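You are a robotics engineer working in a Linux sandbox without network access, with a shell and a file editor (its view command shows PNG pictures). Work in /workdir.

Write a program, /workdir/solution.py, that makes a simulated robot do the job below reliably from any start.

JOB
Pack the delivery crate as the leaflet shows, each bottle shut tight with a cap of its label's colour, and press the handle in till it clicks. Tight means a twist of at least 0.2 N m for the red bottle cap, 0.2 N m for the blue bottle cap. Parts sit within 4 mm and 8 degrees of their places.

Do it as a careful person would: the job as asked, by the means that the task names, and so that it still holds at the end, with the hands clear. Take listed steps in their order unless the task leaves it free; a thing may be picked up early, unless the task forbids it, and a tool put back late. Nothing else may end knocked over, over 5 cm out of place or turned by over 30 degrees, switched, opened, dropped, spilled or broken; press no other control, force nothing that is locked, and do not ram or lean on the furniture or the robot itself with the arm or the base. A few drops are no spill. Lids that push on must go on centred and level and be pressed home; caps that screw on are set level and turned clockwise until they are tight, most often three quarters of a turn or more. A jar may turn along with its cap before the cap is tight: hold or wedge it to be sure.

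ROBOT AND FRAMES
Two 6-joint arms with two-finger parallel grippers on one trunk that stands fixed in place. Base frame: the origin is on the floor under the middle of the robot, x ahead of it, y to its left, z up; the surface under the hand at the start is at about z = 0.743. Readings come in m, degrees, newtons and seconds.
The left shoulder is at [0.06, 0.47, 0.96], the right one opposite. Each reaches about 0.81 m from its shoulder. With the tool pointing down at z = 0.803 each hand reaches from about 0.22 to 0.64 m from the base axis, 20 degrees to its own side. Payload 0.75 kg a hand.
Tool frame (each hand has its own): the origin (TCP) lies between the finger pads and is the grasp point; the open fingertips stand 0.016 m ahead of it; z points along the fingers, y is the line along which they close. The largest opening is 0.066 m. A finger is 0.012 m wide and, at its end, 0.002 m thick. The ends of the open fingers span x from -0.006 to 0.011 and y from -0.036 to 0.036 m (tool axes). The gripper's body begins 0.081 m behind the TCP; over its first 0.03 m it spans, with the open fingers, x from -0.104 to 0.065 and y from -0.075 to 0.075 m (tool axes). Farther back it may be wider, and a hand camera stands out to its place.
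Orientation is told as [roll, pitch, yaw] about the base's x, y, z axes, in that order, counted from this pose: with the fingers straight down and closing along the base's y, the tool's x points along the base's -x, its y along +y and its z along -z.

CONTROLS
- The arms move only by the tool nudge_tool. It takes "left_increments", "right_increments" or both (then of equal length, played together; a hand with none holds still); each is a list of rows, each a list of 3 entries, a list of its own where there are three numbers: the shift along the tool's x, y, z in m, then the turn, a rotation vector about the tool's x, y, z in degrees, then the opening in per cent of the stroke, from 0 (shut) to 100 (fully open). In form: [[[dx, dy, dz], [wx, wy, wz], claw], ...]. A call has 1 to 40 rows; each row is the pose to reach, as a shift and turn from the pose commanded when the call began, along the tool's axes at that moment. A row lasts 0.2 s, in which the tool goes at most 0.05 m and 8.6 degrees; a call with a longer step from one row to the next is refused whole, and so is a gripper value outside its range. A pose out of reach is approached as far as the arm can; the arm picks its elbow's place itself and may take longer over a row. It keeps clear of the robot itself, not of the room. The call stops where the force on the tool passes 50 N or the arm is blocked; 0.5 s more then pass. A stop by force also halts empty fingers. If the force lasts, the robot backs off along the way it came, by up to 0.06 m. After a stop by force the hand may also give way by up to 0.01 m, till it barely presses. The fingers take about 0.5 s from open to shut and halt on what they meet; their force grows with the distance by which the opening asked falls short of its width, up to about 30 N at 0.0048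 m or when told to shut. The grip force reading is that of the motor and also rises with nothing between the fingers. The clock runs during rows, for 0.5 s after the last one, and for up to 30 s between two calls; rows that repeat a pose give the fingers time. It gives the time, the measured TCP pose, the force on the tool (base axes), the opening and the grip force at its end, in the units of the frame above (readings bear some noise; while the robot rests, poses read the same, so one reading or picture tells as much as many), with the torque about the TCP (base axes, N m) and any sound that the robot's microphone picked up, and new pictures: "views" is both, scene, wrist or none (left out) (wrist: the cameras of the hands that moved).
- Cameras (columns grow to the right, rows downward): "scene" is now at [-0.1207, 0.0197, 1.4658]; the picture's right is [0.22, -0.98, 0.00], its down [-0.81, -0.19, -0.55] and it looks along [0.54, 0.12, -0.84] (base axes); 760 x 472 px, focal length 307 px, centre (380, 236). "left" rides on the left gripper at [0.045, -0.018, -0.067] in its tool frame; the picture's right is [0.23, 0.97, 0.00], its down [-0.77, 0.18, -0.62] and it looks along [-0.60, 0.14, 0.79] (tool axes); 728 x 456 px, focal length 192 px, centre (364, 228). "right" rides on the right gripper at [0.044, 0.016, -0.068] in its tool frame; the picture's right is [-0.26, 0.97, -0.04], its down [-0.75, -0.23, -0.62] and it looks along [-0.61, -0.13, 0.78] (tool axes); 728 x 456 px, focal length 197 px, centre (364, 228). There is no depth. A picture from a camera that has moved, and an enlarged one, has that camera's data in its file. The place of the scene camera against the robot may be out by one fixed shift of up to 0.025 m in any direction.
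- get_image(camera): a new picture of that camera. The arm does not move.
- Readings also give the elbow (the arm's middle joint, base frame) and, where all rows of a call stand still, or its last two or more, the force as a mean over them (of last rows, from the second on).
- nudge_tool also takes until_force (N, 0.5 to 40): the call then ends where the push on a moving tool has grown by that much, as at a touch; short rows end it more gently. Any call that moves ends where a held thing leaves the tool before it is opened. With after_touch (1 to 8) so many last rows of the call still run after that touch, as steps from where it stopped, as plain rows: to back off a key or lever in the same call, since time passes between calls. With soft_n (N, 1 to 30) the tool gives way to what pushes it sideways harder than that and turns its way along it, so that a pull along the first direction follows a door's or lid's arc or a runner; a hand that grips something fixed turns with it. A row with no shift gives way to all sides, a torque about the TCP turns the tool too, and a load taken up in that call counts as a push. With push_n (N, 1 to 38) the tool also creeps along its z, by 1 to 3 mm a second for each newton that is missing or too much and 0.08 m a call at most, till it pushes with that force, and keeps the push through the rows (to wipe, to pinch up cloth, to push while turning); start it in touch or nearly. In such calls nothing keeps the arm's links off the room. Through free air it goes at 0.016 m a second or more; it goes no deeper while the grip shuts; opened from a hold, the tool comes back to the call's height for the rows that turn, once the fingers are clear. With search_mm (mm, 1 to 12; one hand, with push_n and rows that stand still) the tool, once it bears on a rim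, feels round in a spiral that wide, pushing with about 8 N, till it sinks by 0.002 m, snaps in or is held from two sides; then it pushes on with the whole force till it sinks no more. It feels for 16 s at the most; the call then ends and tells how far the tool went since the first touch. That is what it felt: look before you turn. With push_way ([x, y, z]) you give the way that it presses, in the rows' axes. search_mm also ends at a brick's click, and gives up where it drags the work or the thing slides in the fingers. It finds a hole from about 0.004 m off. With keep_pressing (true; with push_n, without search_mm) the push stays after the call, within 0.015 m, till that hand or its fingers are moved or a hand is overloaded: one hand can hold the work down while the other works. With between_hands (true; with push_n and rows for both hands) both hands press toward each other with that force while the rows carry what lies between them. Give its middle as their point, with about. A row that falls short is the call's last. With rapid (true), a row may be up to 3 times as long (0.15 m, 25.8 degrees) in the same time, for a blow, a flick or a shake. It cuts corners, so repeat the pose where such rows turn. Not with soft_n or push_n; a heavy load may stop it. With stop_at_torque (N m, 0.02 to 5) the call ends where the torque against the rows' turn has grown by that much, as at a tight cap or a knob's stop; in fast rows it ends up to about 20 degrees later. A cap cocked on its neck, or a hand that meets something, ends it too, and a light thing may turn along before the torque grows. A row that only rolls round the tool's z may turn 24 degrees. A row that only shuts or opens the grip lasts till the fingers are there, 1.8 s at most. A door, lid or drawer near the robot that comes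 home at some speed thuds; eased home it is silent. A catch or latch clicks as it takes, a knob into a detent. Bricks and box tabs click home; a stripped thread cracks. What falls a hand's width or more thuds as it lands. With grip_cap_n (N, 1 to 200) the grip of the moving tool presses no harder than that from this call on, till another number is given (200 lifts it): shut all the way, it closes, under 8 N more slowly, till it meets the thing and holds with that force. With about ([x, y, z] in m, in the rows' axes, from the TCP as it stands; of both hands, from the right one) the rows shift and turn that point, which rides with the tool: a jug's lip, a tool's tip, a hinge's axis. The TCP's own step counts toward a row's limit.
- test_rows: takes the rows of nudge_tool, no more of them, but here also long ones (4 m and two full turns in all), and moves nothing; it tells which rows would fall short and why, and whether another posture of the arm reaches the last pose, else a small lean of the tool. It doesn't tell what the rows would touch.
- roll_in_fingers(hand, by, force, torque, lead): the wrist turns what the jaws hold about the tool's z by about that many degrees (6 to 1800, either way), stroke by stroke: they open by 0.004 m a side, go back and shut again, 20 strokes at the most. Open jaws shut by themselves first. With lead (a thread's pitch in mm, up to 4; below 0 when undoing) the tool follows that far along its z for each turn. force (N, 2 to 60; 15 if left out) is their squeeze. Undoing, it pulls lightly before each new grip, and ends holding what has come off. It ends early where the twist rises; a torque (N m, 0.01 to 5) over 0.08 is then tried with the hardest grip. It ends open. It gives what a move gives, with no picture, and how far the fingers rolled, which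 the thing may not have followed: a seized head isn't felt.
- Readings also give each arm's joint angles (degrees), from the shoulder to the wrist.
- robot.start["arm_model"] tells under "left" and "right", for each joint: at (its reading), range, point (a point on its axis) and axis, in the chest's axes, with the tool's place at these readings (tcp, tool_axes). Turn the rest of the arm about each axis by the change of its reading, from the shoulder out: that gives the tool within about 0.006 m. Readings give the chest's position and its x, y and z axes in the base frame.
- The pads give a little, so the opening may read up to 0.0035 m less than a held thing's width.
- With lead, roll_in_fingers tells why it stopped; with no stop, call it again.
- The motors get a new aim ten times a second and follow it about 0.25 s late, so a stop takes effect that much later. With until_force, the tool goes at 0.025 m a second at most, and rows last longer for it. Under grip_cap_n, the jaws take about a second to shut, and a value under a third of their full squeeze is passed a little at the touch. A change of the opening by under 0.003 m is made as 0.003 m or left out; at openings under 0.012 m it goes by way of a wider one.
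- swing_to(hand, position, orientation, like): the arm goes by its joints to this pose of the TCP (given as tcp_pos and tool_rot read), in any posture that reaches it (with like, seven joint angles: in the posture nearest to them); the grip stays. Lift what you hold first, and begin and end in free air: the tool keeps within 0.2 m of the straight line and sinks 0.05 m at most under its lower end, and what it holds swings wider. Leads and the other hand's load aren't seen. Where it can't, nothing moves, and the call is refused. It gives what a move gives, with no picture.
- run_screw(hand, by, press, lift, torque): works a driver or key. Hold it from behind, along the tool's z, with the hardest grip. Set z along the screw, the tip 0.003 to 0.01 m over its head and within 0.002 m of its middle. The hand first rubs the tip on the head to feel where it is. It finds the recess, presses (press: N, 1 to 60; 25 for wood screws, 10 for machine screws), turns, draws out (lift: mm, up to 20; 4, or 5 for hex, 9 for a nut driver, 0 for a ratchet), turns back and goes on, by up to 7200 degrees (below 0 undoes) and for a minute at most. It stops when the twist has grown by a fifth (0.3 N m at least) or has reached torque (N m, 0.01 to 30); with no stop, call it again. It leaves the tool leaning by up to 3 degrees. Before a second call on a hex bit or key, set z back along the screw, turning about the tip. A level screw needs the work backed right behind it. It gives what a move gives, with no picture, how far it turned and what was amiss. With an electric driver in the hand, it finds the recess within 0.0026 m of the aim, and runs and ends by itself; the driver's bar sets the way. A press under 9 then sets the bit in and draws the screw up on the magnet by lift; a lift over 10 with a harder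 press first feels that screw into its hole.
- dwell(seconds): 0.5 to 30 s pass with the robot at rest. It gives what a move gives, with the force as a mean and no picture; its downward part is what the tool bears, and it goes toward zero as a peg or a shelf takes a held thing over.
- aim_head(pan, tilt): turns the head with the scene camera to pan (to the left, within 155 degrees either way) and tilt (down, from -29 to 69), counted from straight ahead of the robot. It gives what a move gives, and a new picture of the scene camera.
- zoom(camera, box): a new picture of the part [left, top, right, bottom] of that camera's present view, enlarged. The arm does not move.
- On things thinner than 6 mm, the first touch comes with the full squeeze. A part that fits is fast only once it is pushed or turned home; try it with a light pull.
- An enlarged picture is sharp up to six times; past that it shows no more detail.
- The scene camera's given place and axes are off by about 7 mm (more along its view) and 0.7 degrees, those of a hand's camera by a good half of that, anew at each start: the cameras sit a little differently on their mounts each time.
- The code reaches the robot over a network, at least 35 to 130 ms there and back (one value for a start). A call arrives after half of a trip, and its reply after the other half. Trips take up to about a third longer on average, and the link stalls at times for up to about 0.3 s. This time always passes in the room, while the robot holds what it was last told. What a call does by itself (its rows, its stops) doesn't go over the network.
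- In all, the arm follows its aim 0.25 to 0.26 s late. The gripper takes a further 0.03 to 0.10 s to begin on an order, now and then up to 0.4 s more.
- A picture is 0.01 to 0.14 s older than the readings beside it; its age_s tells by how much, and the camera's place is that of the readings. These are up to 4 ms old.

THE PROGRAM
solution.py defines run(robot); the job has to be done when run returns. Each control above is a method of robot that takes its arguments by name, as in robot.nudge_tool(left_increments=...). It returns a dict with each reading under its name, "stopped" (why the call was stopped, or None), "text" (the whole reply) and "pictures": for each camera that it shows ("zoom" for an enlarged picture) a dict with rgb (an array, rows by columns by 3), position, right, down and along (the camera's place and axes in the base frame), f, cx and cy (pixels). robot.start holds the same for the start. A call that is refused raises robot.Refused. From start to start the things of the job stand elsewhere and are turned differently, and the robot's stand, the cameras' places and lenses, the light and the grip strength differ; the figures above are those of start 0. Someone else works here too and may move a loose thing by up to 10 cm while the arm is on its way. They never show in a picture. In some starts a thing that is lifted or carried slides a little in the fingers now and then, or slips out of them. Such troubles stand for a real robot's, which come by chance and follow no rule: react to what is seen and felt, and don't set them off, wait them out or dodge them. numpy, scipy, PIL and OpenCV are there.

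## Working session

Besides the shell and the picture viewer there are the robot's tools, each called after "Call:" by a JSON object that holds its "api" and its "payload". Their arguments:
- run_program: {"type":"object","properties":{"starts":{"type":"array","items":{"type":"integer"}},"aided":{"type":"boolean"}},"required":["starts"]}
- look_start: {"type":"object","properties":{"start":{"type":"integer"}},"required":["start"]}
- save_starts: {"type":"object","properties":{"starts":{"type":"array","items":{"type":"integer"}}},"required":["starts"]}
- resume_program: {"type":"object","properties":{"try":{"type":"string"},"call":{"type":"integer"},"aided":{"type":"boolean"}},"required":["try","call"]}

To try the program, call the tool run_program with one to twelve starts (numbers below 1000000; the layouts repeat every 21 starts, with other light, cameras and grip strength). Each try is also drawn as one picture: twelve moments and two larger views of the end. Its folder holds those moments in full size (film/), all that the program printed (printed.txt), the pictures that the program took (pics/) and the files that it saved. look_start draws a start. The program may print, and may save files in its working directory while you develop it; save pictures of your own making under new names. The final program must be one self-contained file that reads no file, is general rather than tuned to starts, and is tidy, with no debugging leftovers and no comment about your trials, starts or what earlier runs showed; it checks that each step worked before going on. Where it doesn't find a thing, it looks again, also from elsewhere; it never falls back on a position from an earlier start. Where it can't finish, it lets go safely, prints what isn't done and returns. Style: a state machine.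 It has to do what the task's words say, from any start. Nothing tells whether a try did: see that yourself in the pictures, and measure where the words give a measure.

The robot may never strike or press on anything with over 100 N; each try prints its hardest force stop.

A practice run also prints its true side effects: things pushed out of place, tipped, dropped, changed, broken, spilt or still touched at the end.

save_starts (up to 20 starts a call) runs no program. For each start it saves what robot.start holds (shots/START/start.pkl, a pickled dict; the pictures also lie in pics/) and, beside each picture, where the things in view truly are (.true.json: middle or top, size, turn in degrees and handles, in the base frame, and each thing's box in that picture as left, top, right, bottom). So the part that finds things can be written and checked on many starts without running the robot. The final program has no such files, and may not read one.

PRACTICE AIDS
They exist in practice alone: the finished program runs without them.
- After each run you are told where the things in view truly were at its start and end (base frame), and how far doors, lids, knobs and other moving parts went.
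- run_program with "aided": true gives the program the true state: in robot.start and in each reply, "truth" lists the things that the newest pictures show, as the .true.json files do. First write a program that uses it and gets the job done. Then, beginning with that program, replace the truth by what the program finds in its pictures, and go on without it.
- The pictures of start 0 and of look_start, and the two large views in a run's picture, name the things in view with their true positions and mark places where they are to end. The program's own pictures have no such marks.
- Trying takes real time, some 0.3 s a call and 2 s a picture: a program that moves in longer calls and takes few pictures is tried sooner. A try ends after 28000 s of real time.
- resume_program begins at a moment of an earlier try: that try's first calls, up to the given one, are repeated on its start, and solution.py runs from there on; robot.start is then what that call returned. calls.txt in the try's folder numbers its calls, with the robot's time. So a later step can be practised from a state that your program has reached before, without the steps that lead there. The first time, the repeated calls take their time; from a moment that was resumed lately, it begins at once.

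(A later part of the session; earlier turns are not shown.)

```bash
cd /workdir; wc -l src/*.py
```

```text
   242 src/arms.py
   161 src/geom.py
   429 src/job.py
   152 src/models.py
   320 src/planner.py
   566 src/vision.py
   386 src/workplace.py
  2256 total
```

```bash
cd /workdir; cat src/planner.py
```

```text
# ---------------------------------------------------------------- planning

@dataclass
class Pinch:
    """Where the pads may take a shape (mm): the point between them, the way they close, the width there, and what speaks against it."""
    point: tuple
    way: np.ndarray
    width: float
    cost: float = 0.0
    bite: float = 7.0


def around(point, diameter, cost=0.0):
    return [Pinch(point, rot(Z * angle * DEG) @ X, diameter, cost) for angle in range(0, 180, 15)]


BY_THE_EDGES = [Pinch((x, 0, 24), Z, 48, 4 - bite / 4, bite) for x in (-42, -9, 9, 42) for bite in (-0.5, 1.5, 5)]
PINCHES = {LONG_DIVIDER: [Pinch((x, 0, z), Y, 6, abs(x) / 80 + (z > 35)) for x in (0, -38, 38) for z in (35, 42)] + BY_THE_EDGES,
           SHORT_DIVIDER: [Pinch((x, 0, z), Y, 6, abs(x) / 80 + (z > 35)) for x in (-24, 24, -36, 36) for z in (35, 42)] + BY_THE_EDGES,
           ICE_PACK: [Pinch((x, 0, z), rot(Z * skew * DEG) @ Y, 25.6, abs(skew) / 10 + abs(x) / 12)
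                      for x, z in ((0, 73), (-12, 76), (12, 76)) for skew in (0, -12, 12, -24, 24, -35, 35)]
           + [Pinch((0, 0, 73), rot(Z * skew * DEG) @ X, 53.6, 0.5 + abs(skew) / 10) for skew in (0, -12, 12)],
           HANDLE: [Pinch((0, 0, 161.3), rot(X * lean * DEG) @ Y, 19.7, 0, 14) for lean in range(-30, 31, 15)]
           + [Pinch((x, 0, 161.3), Z, 19.7, 2, 6) for x in (0, -35, 35)] + [Pinch((x, 0, 115), X, 8.5, 2.5, 5) for x in (-91.8, 91.8)],
           CRATE: [Pinch((0, y, 54), Y, 11.4) for y in (-64.2, 64.2)] + [Pinch((x, y, 54), X, 11.1) for x in (-81.3, 81.3) for y in (-35, 35)],
           **{shape: around((0, 0, 126), 30) + [Pinch((0, 0, 68), way, 53.7, 2.5, 4) for way in (X, Y)] for shape in BOTTLE.values()},
           **{shape: around((0, 0, 11), 35.4) + around((0, 0, 5), 35.4, 2) for shape in CAP.values()}}
REACH, STANDOFF, CAP_OPENING = 0.598, 0.05, 0.05
COMMON_GROUND, MEETING_POINT = (0.35, 0.0), (0.30, 0.0, 1.02)


@dataclass(eq=False)
class Grip:
    """A hand's pose T in a thing's frame."""
    arm: Arm
    T: np.ndarray
    width: float
    cost: float
    opening: float = STROKE


@dataclass
class Carry:
    """A thing, its grip and the frame that it is brought to; there the other hand may take it over."""
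    thing: Body
    grip: Grip
    goal: Frame
    cost: float
    onward: "Carry" = None


def pinch_point(thing):
    return np.multiply(PINCHES[thing.shape][0].point, MM)


def strain(arm, poses, *rises):
    """What it costs an arm to hold these poses, and so much above them; without bound where it cannot."""
    worst = 0
    for rise in rises:
        q = arm.joints(pose(Z * rise) @ poses)
        room = np.minimum(q - JOINT_LOW, JOINT_HIGH - q)
        cost = np.exp(-np.abs(room) / (12 * DEG)).sum(-1) + 0.2 * q[..., 3] ** 2 + 0.03 * q[..., 5] ** 2
        worst = np.maximum(worst, np.where(room.min(-1) > 0, cost, np.inf))
    return worst + 1.5 * (1 + poses[..., 2, 2])


def backed_off(T, distance):
    return T @ pose(-Z * distance)


def crowding(gap):
    return math.inf if gap < 0.5 * MM else 1.5 * math.exp(-gap / (4 * MM))


def can_meet(a, b):
    """Whether one hand may take a thing from the other: the wrists apart, and the fingers apart or crosswise."""
    def apart(z):
        return norm((a.T - b.T) @ (0, 0, z, 1))

    return a.arm is not b.arm and apart(-0.1) > 0.14 and (apart(0.01) > 0.024 or apart(-0.1) > 0.2 and abs(a.T[:, 1] @ b.T[:, 1]) < 0.2)


def cheapest(bounds, checked):
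    """Check the entries of a table of least costs in their order, for a while; gives the best carry that the checks yield."""
    best, patience = None, 400
    for index in zip(*np.unravel_index(np.argsort(bounds, axis=None), bounds.shape)):
        if bounds[index] >= (best.cost if best else math.inf) or patience < 0:
            break
        carry = checked(bounds[index], *index)
        if carry:
            patience -= 8 if best else 1
            best = carry if carry.cost < (best.cost if best else math.inf) else best
    return best


class Planner:
    """Chooses arms, grips and ways through the air."""

    def __init__(self, place):
        self.place, self.failed = place, []

    def grips_for(self, thing):
        grips = []
        for pinch, sign, angle in itertools.product(PINCHES[thing.shape], (-1, 1), range(0, 360, 10)):
            way = sign * pinch.way
            along = rot(way * angle * DEG) @ (X if abs(way[2]) > 0.1 else Z)
            T = pose(np.multiply(pinch.point, MM * thing.scale), np.c_[np.cross(way, along), way, along]) @ pose(pinch.bite * MM * Z - TIP)
            lever = norm((thing.point(np.multiply(pinch.point, MM)) - thing.middle)[:2])
            grips += [Grip(arm, T, pinch.width * MM * thing.scale, pinch.cost + (230 * lever * thing.shape.mass) ** 2) for arm in self.place.rig.arms]
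        for grip, carry in itertools.product(grips, self.failed):
            grip.cost += 1.5 * (carry.thing.shape is thing.shape and carry.grip.arm is grip.arm and norm(carry.grip.T - grip.T) < 0.4)
        return grips

    def reaching(self, grips, frames, *rises):
        """The strain of each grip on a thing in each frame; without bound where the hand would be in the table."""
        costs, places = np.empty((len(grips), len(frames))), np.array([frame.pose for frame in frames]).reshape(-1, 4, 4)
        corners = np.vstack([part.point(part.shape.corners) for part in self.place.rig.left.gripper(Frame(np.eye(4)), 0.03)])
        for arm in self.place.rig.arms:
            rows = [k for k, grip in enumerate(grips) if grip.arm is arm]
            poses = places @ np.array([grips[k].T for k in rows]).reshape(-1, 1, 4, 4)
            lowest = (poses[..., 2, :3] @ corners[ConvexHull(corners).vertices].T).min(-1) + poses[..., 2, 3]
            costs[rows] = np.where(lowest > self.place.table.T[2, 3], strain(arm, poses, *rises), np.inf)
        return costs

    def within_reach(self, thing, frames, *rises):
        """The grips that reach a thing in some of the frames, and their costs in each."""
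        grips = self.grips_for(thing)
        costs = self.reaching(grips, frames, *rises) + [[grip.cost] for grip in grips]
        rows = np.flatnonzero(np.isfinite(costs).any(1))
        return [grips[k] for k in rows], costs[rows]

    def hand_gap(self, arm, T, opening, obstacles):
        """The gap around an open hand that comes up to T to take or leave a thing."""
        gap = math.inf
        for distance in (0, 0.02, STANDOFF):
            if gap > 0:
                gap = min(gap, self.place.clearance(arm.gripper(Frame(backed_off(T, distance)), opening), obstacles))
        return gap

    def taking(self, thing, grip, obstacles):
        """The cost of the crowding around a grip; sets the opening to come with."""
        T, best = thing.pose @ grip.T, math.inf
        if grip.width < STROKE - 6 * MM and min(thing.gap(part) for part in grip.arm.gripper(Frame(T), STROKE)) > 1 * MM:
            for opening in np.minimum(STROKE, grip.width + np.array([0.024, 0.014, 0.008, 0.036])):
                play = min([(opening - grip.width) / 2] + [thing.gap(part) for part in grip.arm.gripper(Frame(T), opening)[:2]])
                if crowding(play) + 0.1 < best:
                    cost = crowding(play) + crowding(self.hand_gap(grip.arm, T, opening, obstacles))
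                    best, grip.opening = min((best, grip.opening), (cost, opening))
        return best

    def leaving(self, thing, grip, frame):
        return crowding(self.hand_gap(grip.arm, frame.pose @ grip.T, grip.width + 0.008, self.place.obstacles(thing)))

    def can_take(self, thing, obstacles):
        grips, costs = self.within_reach(thing, [thing], 0, 0.03)
        return any(self.taking(thing, grips[k], obstacles) < 1.5 for k in np.argsort(costs[:, 0])[:200])

    def carry(self, thing, goals, drop, extra_costs=0.0):
        """The best way to bring a thing plumb down by drop into one of the goal frames, or None."""
        grips, costs = self.within_reach(thing, [thing], 0, 0.03)
        taking = functools.cache(lambda g: self.taking(thing, grips[g], self.place.obstacles(thing)))

        def checked(cost, g, k):
            return taking(g) < math.inf and Carry(thing, grips[g], goals[k], cost + taking(g) + self.leaving(thing, grips[g], goals[k]))

        return cheapest(costs + self.reaching(grips, goals, 0, drop) + extra_costs, checked)

    def relay(self, thing, goals, drop, in_air):
        """The best way to one of the goals with a change of grip, on the table or from hand to hand; or None."""
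        firsts, takes = self.within_reach(thing, [thing], 0, 0.03)
        seconds, puts = self.within_reach(thing, goals, 0, drop)
        if in_air:
            turns = Rotation.random(600, random_state=0).as_matrix()
            spots, tolls = [Frame(pose(MEETING_POINT, R) @ pose(-thing.shape.middle * thing.scale)) for R in turns], np.zeros(600)
            there, onward = (0.4 * self.reaching(grips, spots, 0) for grips in (firsts, seconds))
        else:
            spots, tolls = self.place.free_spots(thing, pinch_point(thing), COMMON_GROUND)
            there, onward = (self.reaching(grips, spots, 0, 0.03) for grips in (firsts, seconds))
        taking = functools.cache(lambda g: self.taking(thing, firsts[g], self.place.obstacles(thing)))
        leaving = functools.cache(lambda grip, frame: self.leaving(thing, grip, frame))

        def checked(_, g, h):
            goal, s = goals[puts[h].argmin()], (there[g] + onward[h] + tolls).argmin()
            cost = takes[g, 0] + there[g, s] + tolls[s] + onward[h, s] + puts[h].min() + taking(g) + leaving(seconds[h], goal) + 1
            if cost == math.inf:
                return None
            change = leaving(firsts[g], spots[s]) + leaving(seconds[h], spots[s])
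            tolls[s] += min(change, 3) / 10
            if not in_air:
                return Carry(thing, firsts[g], spots[s], cost + change)
            seconds[h].opening = min(STROKE, seconds[h].width + 0.024)
            giver = firsts[g].arm.gripper(Frame(firsts[g].T, spots[s]), firsts[g].width + 0.02)
            change += 3 * crowding(self.hand_gap(seconds[h].arm, spots[s].pose @ seconds[h].T, seconds[h].opening, giver) - 6 * MM)
            return Carry(thing, firsts[g], spots[s], cost + change, Carry(thing, seconds[h], goal, 0))

        costs = np.array([(row + tolls + onward).min(1, initial=math.inf) for row in there]).reshape(len(firsts), len(seconds))
        if in_air:
            costs += [[0 if can_meet(a, b) else math.inf for b in seconds] for a in firsts] or 0
        return cheapest(costs + takes + puts.min(1), checked)

    def set_aside(self, thing, avoided):
        """The best way to bring a thing onto a free spot away from another thing, or None. The crate is only pushed a little."""
        if thing.shape is CRATE:
            spots = self.place.crate_shifts()
            gaps = np.array([Body(CRATE, spot.pose, None, thing.scale).gap(avoided, 0.1) for spot in spots])
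            return self.carry(thing, spots, 0, np.where(gaps > thing.gap(avoided, 0.1) + 5 * MM, -80 * gaps, np.inf))
        spots, tolls = self.place.free_spots(thing, pinch_point(thing), np.add(COMMON_GROUND, (0, 0.5 * thing.middle[1])))
        apart = np.array([norm((spot.pose[:3, 3] - avoided.middle)[:2]) for spot in spots]) - avoided.radius
        return self.carry(thing, spots, 0.02, tolls + 8 * np.exp(-apart / 0.06))

    def fetch(self, thing):
        """The best way to bring a thing onto a spot near both arms, or None."""
        spots, tolls = self.place.free_spots(thing, thing.shape.middle, COMMON_GROUND)
        far = [max(norm(apply(spot.pose, thing.shape.middle) - arm.shoulder) for arm in self.place.rig.arms) for spot in spots]
        return self.carry(thing, spots, 0.02, tolls + 50 * np.maximum(0, np.subtract(far, 0.56)))

    def put_back(self, arm):
        """A way to put a held thing down on the table."""
        thing, grip = arm.load, Grip(arm, inverse(arm.load.T), arm.width + 3 * MM, 0)
        spots, tolls = self.place.free_spots(thing, pinch_point(thing), np.add(COMMON_GROUND, (0, 0.4 * arm.shoulder[1])))
        carry = cheapest(self.reaching([grip], spots, 0, 0.02)[0] + tolls,
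                         lambda cost, k: Carry(thing, grip, spots[k], cost + self.leaving(thing, grip, spots[k])))
        if not carry:
            raise Setback(f"there is no place to put the {thing.shape.name} down")
        return carry

    def stroke(self, cap):
        """An arm, its hand's first pose from a cap's middle and the degrees of a clockwise stroke: as long and as upright as can be."""
        best, point = (math.inf, None), cap.point(pinch_point(cap))
        for tilt, sign, arm in itertools.product((0, 10, 15, 20, 25, 30, 35, 40, 45), (1, -1), self.place.rig.arms):
            if tilt / 15 + 0.7 >= best[0]:
                break
            turns = np.array([pose(rotation=tool_axes(-heading * DEG, sign * tilt * DEG)) @ pose(-PAD) for heading in range(0, 360, 10)])
            poses, obstacles = pose(point) @ turns, self.place.obstacles(cap, cap.parent)
            costs, rolls = strain(arm, poses, 0, 0.025), arm.joints(poses)[:, 5]
            for k in np.flatnonzero(np.isfinite(costs)):
                costs[k] += crowding(self.place.clearance(arm.gripper(Frame(poses[k]), CAP_OPENING), obstacles) - 3 * MM)
            for first, count in itertools.product(range(36), range(4, 19)):
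                rows = (first + np.arange(count + 1)) % 36
                cost = tilt / 15 + 12 / count + costs[rows].max()
                if cost < best[0] and np.abs(np.diff(rolls[rows])).max() < 1:
                    best = cost, arm, turns[first], 10 * count
        if best[1] is None:
            raise Setback(f"no hand can turn the {cap.shape.name}")
        return best[1:]

    def push(self, thing, point, opening):
        """An arm, and the pose in a thing's frame in which its fingertips, astride its x, rest on a point of it."""
        leans = itertools.product(range(-60, 61, 10), range(-20, 21, 10), (0, math.pi))
        touches = np.array([pose(point, rot(X * aside * DEG) @ tool_axes(heading, tilt * DEG)) @ pose(-TIP) for tilt, aside, heading in leans])
        options = [(cost + 2 * abs(touch[1, 2]), arm, touch) for arm in self.place.rig.arms
                   for cost, touch in zip(strain(arm, thing.pose @ touches, -0.02, 0.02), touches)]
        for cost, arm, touch in sorted(options, key=lambda option: option[0]):
            if cost < math.inf and self.hand_gap(arm, thing.pose @ touch, opening, self.place.obstacles(thing)) > 4 * MM:
                return arm, touch
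        raise Setback(f"no hand can press the {thing.shape.name}")

    def gap_at(self, arm, q, obstacles):
        hand = Frame(arm.tool(q))
        movers = arm.gripper(hand, max(arm.width, arm.opening)) + arm.limbs(q)[1:]
        if arm.load:
            movers.append(Body(arm.load.shape, arm.load.T, hand, arm.load.scale))
        return self.place.clearance(movers, obstacles)

    def landing(self, arm):
        """The hand's pose, plumb under the present one, in which it or its load first meets something."""
        T, obstacles = arm.hand.T, self.place.obstacles(arm.load)
        while self.gap_at(arm, arm.joints(T), obstacles) > 0:
            T = shifted(T, -2 * MM * Z)
        return T

    def route(self, arm, end):
        """Joint angles that lead the arm through free air to those of end, with as much room around it as there is."""
        for room in (12 * MM, 7 * MM, 3 * MM):
            if path := self.route_with(arm, end, room):
                return path
        raise Setback(f"the {arm.side} arm has no free way")

    def route_with(self, arm, end, room):
        """A route no higher than needed that keeps this room except near its ends, and keeps bottles upright; or None."""
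        def rising(q, level, retreat):
            """Corners from q up to a level: plumb as far as the arm reaches, then toward the shoulder."""
            T = arm.tool(q)
            wrist = apply(T, -HAND * Z) - arm.linkage.base
            radius, rise = norm(wrist[:2]), max(0, level - T[2, 3])
            plumb = np.clip(math.sqrt(max(0, REACH ** 2 - radius ** 2)) - wrist[2], 0, rise)
            needed = max(0, radius - math.sqrt(REACH ** 2 - (wrist[2] + rise) ** 2))
            moves = (plumb, 0), (rise, needed), (rise, max(needed, min(retreat, radius - 0.25)))
            return [arm.joints(shifted(T, Z * up - unit(wrist * (1, 1, 0)) * back)) for up, back in moves]

        obstacles, legs = self.place.obstacles(arm.load) + self.place.rig.other(arm).parts(), {}
        ends = [(arm.tool(q)[:3, 3], self.gap_at(arm, q, obstacles)) for q in (arm.q, end)]
        may_spill = arm.load and arm.load.shape in BOTTLE.values() and lean_of(arm.load.pose) < 12 * DEG

        def is_free(q):
            wanted = min(gap - 4.5 * MM + room / 4 + 0.08 * norm((arm.tool(q)[:3, 3] - point) * (1, 1, 0.1)) for point, gap in ends)
            tipped = may_spill and lean_of(arm.tool(q) @ arm.load.T) > 15 * DEG
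            return not tipped and self.gap_at(arm, q, obstacles) >= min(wanted, room)

        def leg(a, b):
            key = tuple(np.r_[a, b].round(4))
            if key not in legs:
                legs[key] = None
                for move in (arm.swing, arm.sweep):
                    steps = move(a, b, 0.012)
                    if steps and all(is_free(q) for k in (2, 0, 1, 3) for q in steps[k::4]):
                        legs[key] = steps[::-3][::-1] + [b]
                        break
            return legs[key]

        lowest = min(point[2] for point, _ in ends)
        for retreat, level in itertools.product((0, 0.08, 0.2), np.arange(lowest, max(1.15, lowest + 0.1), 0.02)):
            corners = np.array(rising(arm.q, level, retreat) + rising(end, level, retreat)[::-1])
            corners = [arm.q, *corners.clip(JOINT_LOW - 2 * DEG, JOINT_HIGH + 2 * DEG), end]
            pairs = [(a, b) for a, b in zip(corners, corners[1:]) if np.abs(a - b).max() > 1e-4]
            if all(leg(a, b) for a, b in pairs):
                return [q for a, b in pairs for q in leg(a, b)] or [end]
        return None
```

```bash
cd /workdir; cat src/job.py
```

```text
# ---------------------------------------------------------------- the job

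PATIENCE = 6
TIGHT, CAP_PITCH, HOLD_DOWN = 0.2, 3 * MM, 12


@dataclass(eq=False)
class Seat:
    """A place that the leaflet shows: in mm on the crate or on another seat's thing, and how deep the part goes in."""
    shape: Shape
    at: tuple
    yaw: float
    depth: float
    drop: float
    host: "Seat" = None
    thing: Body = None
    done: bool = False
    rounds: int = 0


def leaflet():
    """The leaflet's steps in their order, each with its seats."""
    bottles = [Seat(BOTTLE[colour], (48 * end, 30.8 * s, FLOOR), 0, 56, 105) for colour, end in ((RED, -1), (BLUE, 1)) for s in (-1, 1)]
    return [[Seat(LONG_DIVIDER, (0, 0, FLOOR), 0, 56, 72)],
            [Seat(SHORT_DIVIDER, (17 * s, 0, FLOOR), 90 * DEG, 56, 72) for s in (-1, 1)],
            [Seat(ICE_PACK, (0, 30.8 * s, FLOOR), 90 * DEG, 56, 72) for s in (-1, 1)],
            bottles,
            [Seat(CAP[bottle.shape.colour], (0, 0, 127), 0, 11, 30, bottle) for bottle in bottles],
            [Seat(HANDLE, (0, 0, 27.5), 0, 38, 58)]]


def slip_spread(shape, first=False):
    """How a held thing may lie off its supposed pose, in the tool's axes."""
    flat = np.r_[3 * MM, 0.3 * MM * first, 3 * MM, 0.6 * DEG * first, 4 * DEG, 0.4 * DEG * first]
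    return flat if shape in DIVIDERS else np.maximum(flat, loose(0.5 * MM, 2 * DEG))


class Job:
    """The state machine. Each state is a method that gives the next one."""

    def __init__(self, robot):
        self.rig = Rig(robot)
        self.place = Workplace(self.rig)
        self.planner = Planner(self.place)
        self.steps, self.seat, self.carry = leaflet(), None, None
        self.seats, self.tries, self.giving_up, self.unfound = sum(self.steps, []), 0, False, set()

    @property
    def arm(self):
        return self.carry.grip.arm

    @property
    def mm(self):
        return MM * self.place.crate.scale

    def host_of(self, seat):
        return seat.host.thing if seat.host else self.place.crate

    def goals_for(self, seat):
        count = seat.shape.symmetry or 24
        return [Frame(upright(*np.multiply(seat.at, self.mm), seat.yaw + 2 * math.pi * k / count), self.host_of(seat))
                for k in range(count)]

    def loose_things(self, shape):
        return [thing for thing in self.place.all_of(shape) if all(thing is not seat.thing for seat in self.seats)]

    def travel(self, arm, q):
        arm.trim = np.eye(4)
        arm.follow(self.planner.route(arm, q))

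    def park(self, arm):
        if not arm.at_home:
            self.travel(arm, arm.home)
            if not arm.load:
                arm.set_jaws(STROKE)

    def hand_at(self, height, shift=0.0, dip=0.0):
        """The hand's pose that holds the load so high over its goal, shifted and dipping toward the goal's x."""
        return shifted(self.carry.goal.pose, Z * height) @ pose(X * shift, rot(Y * dip)) @ inverse(self.arm.load.T)

    def load_offset(self):
        return step_to(self.carry.goal.pose, self.carry.thing.pose)

    def run(self, state):
        setbacks = collections.Counter()
        while state:
            try:
                state = state()
            except Setback as setback:
                print(f"{state.__name__}: {setback}")
                setbacks[self.seat] += 1
                self.planner.failed += [self.carry] * (state in (self.grasp, self.bring, self.enter, self.sink))
                self.giving_up = setbacks[self.seat] >= PATIENCE
                state = self.recover if setbacks[self.seat] < PATIENCE + 3 else self.abandon

    def survey(self):
        for arm in self.rig.arms:
            arm.follow(arm.sweep(arm.q, arm.home))
        self.place.survey()
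        return self.plan

    def unblocking(self, thing):
        """A carry that takes away what keeps the hands from a thing, or None."""
        place = self.place
        movable = [other for other in place.things if other.parent is place.table and other is not thing and other.shape in SMALL_THINGS]
        nearest = sorted(movable + [place.crate] * (not self.steps[0][0].thing), key=lambda other: other.gap(thing, 0.2))[:4]
        for count in (1, 2, 3):
            for blockers in itertools.combinations(nearest, count):
                if self.planner.can_take(thing, place.obstacles(thing, *blockers)):
                    for other in blockers:
                        if carry := self.planner.set_aside(other, thing):
                            return carry
        return None

    def clearing(self):
        """A carry that frees a cap which no hand could take once the bottles stand in the crate, or None."""
        place, planner = self.place, self.planner
        if any(seat.thing for seat in self.steps[3]):
            return None
        bottles = [Body(seat.shape, self.goals_for(seat)[0].T, place.crate, place.crate.scale) for seat in self.steps[3]]
        for cap in self.loose_things(CAP[RED]) + self.loose_things(CAP[BLUE]):
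            later = [thing for thing in place.obstacles(cap) if thing.shape not in (ICE_PACK, *DIVIDERS, *BOTTLE.values())]
            if not planner.can_take(cap, later + bottles) and (carry := planner.set_aside(cap, place.crate) or self.unblocking(cap)):
                return carry
        return None

    def filling(self, seat, things):
        """The best carry that fills a seat with one of the things or brings one nearer to it, or None."""
        planner, aim = self.planner, (self.goals_for(seat), seat.drop * self.mm)
        carries = [planner.carry(thing, *aim, 6 * (thing.shape in SMALL_THINGS and lean_of(thing.pose) > 20 * DEG)) for thing in things]
        if not any(carry and carry.cost < 4 for carry in carries):
            carries += [planner.relay(thing, *aim, seat.shape not in SMALL_THINGS or lean_of(thing.pose) > 2.5) for thing in things]
        if not any(carries):
            carries = [planner.fetch(thing) or self.unblocking(thing) for thing in things]
        return min(filter(None, carries), key=lambda carry: carry.cost, default=None)

    def plan(self):
        seats = next(filter(None, ([seat for seat in step if not seat.done] for step in self.steps)), None)
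        if not seats or self.giving_up:
            return self.inspect
        self.seat = max(seats, key=lambda seat: bool(seat.thing) + min(norm(self.goals_for(seat)[0].pose[:3, 3] - arm.shoulder)
                                                                       for arm in self.rig.arms))
        if self.seat.thing:
            return self.tighten if self.seat.host else self.press
        self.place.take_stock(self.place.glance())
        if set(self.place.missing()) - self.unfound:
            return self.search
        if strays := self.place.strays():
            self.carry = self.filling(self.seat, [thing for thing in strays if thing.shape is self.seat.shape]) or self.planner.set_aside(strays[0], self.place.crate)
        else:
            self.carry = self.clearing() or self.filling(self.seat, self.loose_things(self.seat.shape))
        self.seat.rounds += 1
        if not self.carry or self.seat.rounds > 2 * PATIENCE:
            raise Setback(f"no hand can bring the {self.seat.shape.name}")
        return self.approach

    def search(self):
        for arm in self.rig.arms:
            self.park(arm)
        for effort in range(4):
            if self.place.missing() and (effort < 2 or self.seat.shape in self.place.missing()):
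                self.place.search(effort)
        self.unfound = set(self.place.missing())
        if not self.loose_things(self.seat.shape):
            self.unfound = set()
            raise Setback(f"the {self.seat.shape.name} is not in sight")
        return self.plan

    def approach(self):
        arm, thing, grip = self.arm, self.carry.thing, self.carry.grip
        other = self.rig.other(arm)
        if not other.load:
            self.park(other)
            arm.relax()
        arm.opening = grip.opening
        self.travel(arm, arm.joints(backed_off(thing.pose @ grip.T, STANDOFF)))
        level = not other.load and np.abs(thing.pose[2, :3]).max() > math.cos(1 * DEG)
        turn = 3 * DEG * (thing.shape.symmetry > 0 or abs(thing.pose[2, 2]) < 0.5)
        before = thing.skin
        if self.place.sight(arm, thing, sliding(3 * MM, turn, 0.5 * MM) if level else loose(2 * MM, 2 * DEG)) < 0.45:
            if not other.load:
                self.place.lose(thing)
            raise Setback(f"the {thing.shape.name} is not where it was")
        return self.grasp if other.load or np.abs(thing.skin - before).max() < 5 * MM else self.plan

    def grasp(self):
        arm, thing, grip = self.arm, self.carry.thing, self.carry.grip
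        T, giver, origin = thing.pose @ grip.T, self.rig.other(arm), Frame(thing.T, thing.parent)
        arm.glide(backed_off(T, 0.03), T, speed=0.04)
        if not -4.5 * MM < arm.set_jaws(0) - grip.width < 2.5 * MM + 0.012 * (thing.shape is ICE_PACK):
            raise Setback(f"the fingers missed the {thing.shape.name}")
        thing.put(thing.pose, arm.hand)
        thing.T[1, 3] -= apply(thing.T @ grip.T, PAD)[1]
        arm.load = thing
        if giver.load:
            self.let_go(giver, 0.02)
            self.park(giver)
        else:
            arm.glide(shifted(arm.hand.T, 0.025 * Z), speed=0.05)
        self.place.sight(arm, thing, slip_spread(thing.shape, True))
        askew = norm((apply(thing.pose @ grip.T, PAD) - apply(arm.hand.T, PAD))[:2]) > 5.5 * MM
        if askew and thing.shape in BOTTLE.values() and lean_of(origin.pose) < 5 * DEG:
            self.carry.goal = origin
            return self.set_down
        return self.bring

    def bring(self):
        self.travel(self.arm, self.arm.joints(self.hand_at(0 if self.carry.onward else self.hover)))
        if self.carry.onward:
            self.carry = self.carry.onward
            return self.approach
        self.tries, self.rig.clicked = 0, False
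        return self.enter if self.depth else self.set_down

    @property
    def depth(self):
        return self.seat.depth * self.mm if self.carry.goal.rides_on(self.place.crate) else 0.0

    @property
    def hover(self):
        return self.depth + 16 * MM

    def look_at_load(self):
        return self.place.sight(self.arm, self.arm.load, slip_spread(self.arm.load.shape), *[self.place.crate] * bool(self.depth))

    def again(self, state, trouble):
        self.tries += 1
        if self.tries > 4:
            raise Setback(f"the {self.carry.thing.shape.name} {trouble}")
        return state

    def set_down(self):
        self.look_at_load()
        self.arm.glide(self.hand_at(0), speed=0.02)
        self.arm.glide(self.hand_at(-1 * MM), speed=0.002, press=3)
        return self.release

    def foot_height(self):
        """How high the highest corner of the load's foot is over the goal."""
        load = self.carry.thing
        foot = load.shape.corners[load.shape.corners[:, 2] < load.shape.low[2] + 1 * MM]
        return load.point(foot)[:, 2].max() - self.carry.goal.pose[2, 3]

    def enter(self):
        """Bring the load's foot past the rim. A divider turns in the fingers if its far end catches, so that end leads, clear of its wall."""
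        arm, depth = self.arm, self.depth
        self.look_at_load()
        far_end = -math.copysign(arm.load.shape in DIVIDERS, apply(inverse(arm.load.T), PAD)[0])

        def at(height, lead):
            dip = 2.5 * MM * lead * far_end
            return self.hand_at(depth + height * MM + abs(dip), -1.6 * MM * lead * far_end, dip / arm.load.shape.high[0])

        arm.hover_at(at(10, 1), 0.012)
        arm.hover_at(at(3, 1), 0.012)
        arm.glide(at(-5, 1), at(-7, 0.5), at(-11, 0), speed=0.012)
        self.look_at_load()
        if self.foot_height() < depth - 4.5 * MM:
            return self.sink
        arm.glide(shifted(arm.hand.T, 0.015 * Z), self.hand_at(self.hover), speed=0.04)
        return self.again(self.enter, "catches on the rim")

    def sink(self):
        """Lower the load in steps till it bears on its seat."""
        arm = self.arm
        for height in np.linspace(self.load_offset()[2], 0, 2 + int(max(0, self.load_offset()[2]) / 0.016))[1:]:
            arm.glide(self.hand_at(height), speed=0.025)
            if self.load_offset()[2] > height + 6 * MM:
                break
        else:
            arm.glide(self.hand_at(-2 * MM), speed=0.005, press=4)
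        self.look_at_load()
        if self.foot_height() < 3 * MM:
            return self.release
        arm.glide(shifted(self.hand_at(self.foot_height() + 5 * MM), rot(Z * 2.4 * self.tries) @ X * 1.5 * MM), speed=0.02)
        return self.again(self.sink, "does not go home")

    def let_go(self, arm, play):
        arm.load = None
        arm.follow([arm.q])
        arm.set_jaws(arm.width + play)
        arm.glide(backed_off(arm.hand.T, STANDOFF), speed=0.06)

    def release(self):
        arm, thing, goal = self.arm, self.carry.thing, self.carry.goal
        thing.put(shifted(goal.pose, Z * max(0, self.load_offset()[2])) if self.depth else self.place.laid_down(thing), goal.parent)
        self.let_go(arm, 0.012)
        if self.depth:
            self.seat.thing, self.seat.done = thing, thing.shape in (ICE_PACK, *DIVIDERS, *BOTTLE.values())
            self.check_seat(arm)
        else:
            self.place.sight(arm, thing, sliding(3 * MM, 3 * DEG))
        return self.plan

    def tighten(self):
        """Screw a cap down stroke by stroke, leaning on it toward the end so that the crate stays put.

        It is tight when the twist is far over the mark, or over it while the pads slip or the crate turns."""
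        cap = self.seat.thing
        arm, first, stroke = self.planner.stroke(cap)

        def at(angle, rise=0.0):
            return pose(cap.point(pinch_point(cap)) + Z * rise, rot(-Z * angle * DEG)) @ first

        def turn(start, end, pitch=0.0, press=0.0):
            angles = np.linspace(start, end, 2 + int(abs(end - start) / 8))[1:]
            arm.follow([arm.joints(at(angle, -pitch * (0.3 + angle / 360))) for angle in angles], press)
            return arm.twist

        def sunk():
            return self.goals_for(self.seat)[0].T[2, 3] - cap.T[2, 3]

        self.park(self.rig.other(arm))
        arm.opening = CAP_OPENING
        self.travel(arm, arm.joints(at(0, 0.025)))
        self.check_seat(arm)
        arm.glide(at(0), speed=0.03)
        crate, friction, turned, stiff, tight = self.place.crate.pose, [], 0, [], False
        while not tight:
            if turned > 900:
                raise Setback(f"the {cap.shape.name} does not get tight")
            friction.append(turn(0, 5))
            if abs(arm.set_jaws(0) - 35 * self.mm) > 4 * MM:
                raise Setback(f"the fingers missed the {cap.shape.name}")
            angle, twist = 5, 0
            while angle < stroke and not tight:
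                pace = 5 if stiff or twist > 0.6 * TIGHT else 12 if turned > 330 or sunk() > 2.8 * MM else 30
                step = min(stroke - angle, pace)
                twist = turn(angle, angle + step, CAP_PITCH, HOLD_DOWN * (pace < 30)) - np.mean(friction)
                angle, turned = angle + step, turned + step
                if twist > 1.15 * TIGHT:
                    stiff.append(twist)
                    self.check_seat(arm)
                    tight = twist > 2.5 * TIGHT or len(stiff) > 9 or step_to(crate, self.place.crate.pose)[5] < -2.5 * DEG
            if arm.press:
                arm.lean(0)
            arm.set_jaws(CAP_OPENING)
            self.check_seat(arm)
            if not tight:
                friction.append(-turn(angle, 0))
        arm.glide(at(angle, 0.025), speed=0.05)
        if sunk() < 1.2 * MM and turned < 250:
            raise Setback(f"the {cap.shape.name} binds before it is down")
        print(f"the {cap.shape.name} is tight at {max(stiff):.2f} N m")
        self.seat.done = True
        return self.plan

    def press(self):
        """Lean on the handle's bar with the fingertips, harder and harder, till it clicks."""
        handle = self.seat.thing
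        arm, touch = self.planner.push(handle, Z * 169.8 * self.mm, 0.01)
        self.park(self.rig.other(arm))
        arm.opening = 0.01
        self.travel(arm, arm.joints(shifted(handle.pose @ touch, 0.02 * Z)))
        self.check_seat(arm)
        for height in (8 * MM, 0):
            arm.glide(shifted(handle.pose @ touch, Z * height), speed=0.02)
        for force in range(10, 43, 4):
            self.seat.done = self.rig.clicked
            arm.lean(force)
            if self.seat.done or norm(step_to(handle.pose @ touch, arm.hand.T)[:3]) > 0.012:
                break
        self.seat.done = self.rig.clicked
        arm.lean(0)
        arm.glide(shifted(arm.hand.T, 0.025 * Z), speed=0.04)
        if not self.seat.done:
            raise Setback("the handle did not click")
        print("the handle has clicked in")
        return self.plan

    def check_seat(self, arm):
        """Look at the thing in the present seat. Where it is gone or stands proud, the seat counts as empty again."""
        seat, thing = self.seat, self.seat.thing
        shown = self.place.sight(arm, thing, sliding(0.7 * MM, 0.6 * DEG, 2.5 * MM), self.place.crate)
        offset = thing.pose[:3, 3] - self.goals_for(seat)[0].pose[:3, 3]
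        if shown < 0.3 or offset[2] > 4 * MM or norm(offset) > (10 if seat.host else 5) * MM:
            seat.thing, seat.done = None, False
            if shown < 0.3:
                self.place.lose(thing)
            raise Setback(f"the {thing.shape.name} does not sit in its place")

    def recover(self):
        """After a setback: take the empty hands away, and put down what is still held."""
        if self.place.ground is None:
            return self.report if self.giving_up else self.survey
        for arm in self.rig.arms:
            if arm.load and arm.set_jaws(0) < 2.5 * MM:
                self.place.lose(arm.load)
                arm.load = None
            if not arm.load and not arm.at_home:
                arm.set_jaws(min(STROKE, arm.width + 0.012))
                arm.glide(backed_off(arm.hand.T, 0.02), speed=0.05)
                self.park(arm)
        for arm in self.rig.arms:
            if arm.load:
                self.carry = self.planner.put_back(arm)
                return self.bring
        return self.plan

    def abandon(self):
        """The last resort: lower what is held onto whatever lies under it, and take the hands away."""
        for arm in self.rig.arms:
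            with contextlib.suppress(Setback):
                if arm.load:
                    arm.glide(self.planner.landing(arm), speed=0.04)
            with contextlib.suppress(Setback):
                if not arm.at_home or arm.load:
                    self.let_go(arm, 0.012)
        return self.report

    def inspect(self):
        """With the hands clear, look once more at the parts that show."""
        for arm in self.rig.arms:
            self.park(arm)
        for self.seat in self.steps[4] + self.steps[5]:
            if self.seat.done:
                self.check_seat(self.rig.left)
        return self.report

    def report(self):
        undone = [seat.shape.name for seat in self.seats if not seat.done]
        print("not done: " + ", ".join(undone) if undone else "the crate is packed")


def run(robot):
    job = Job(robot)
    job.run(job.survey)
```

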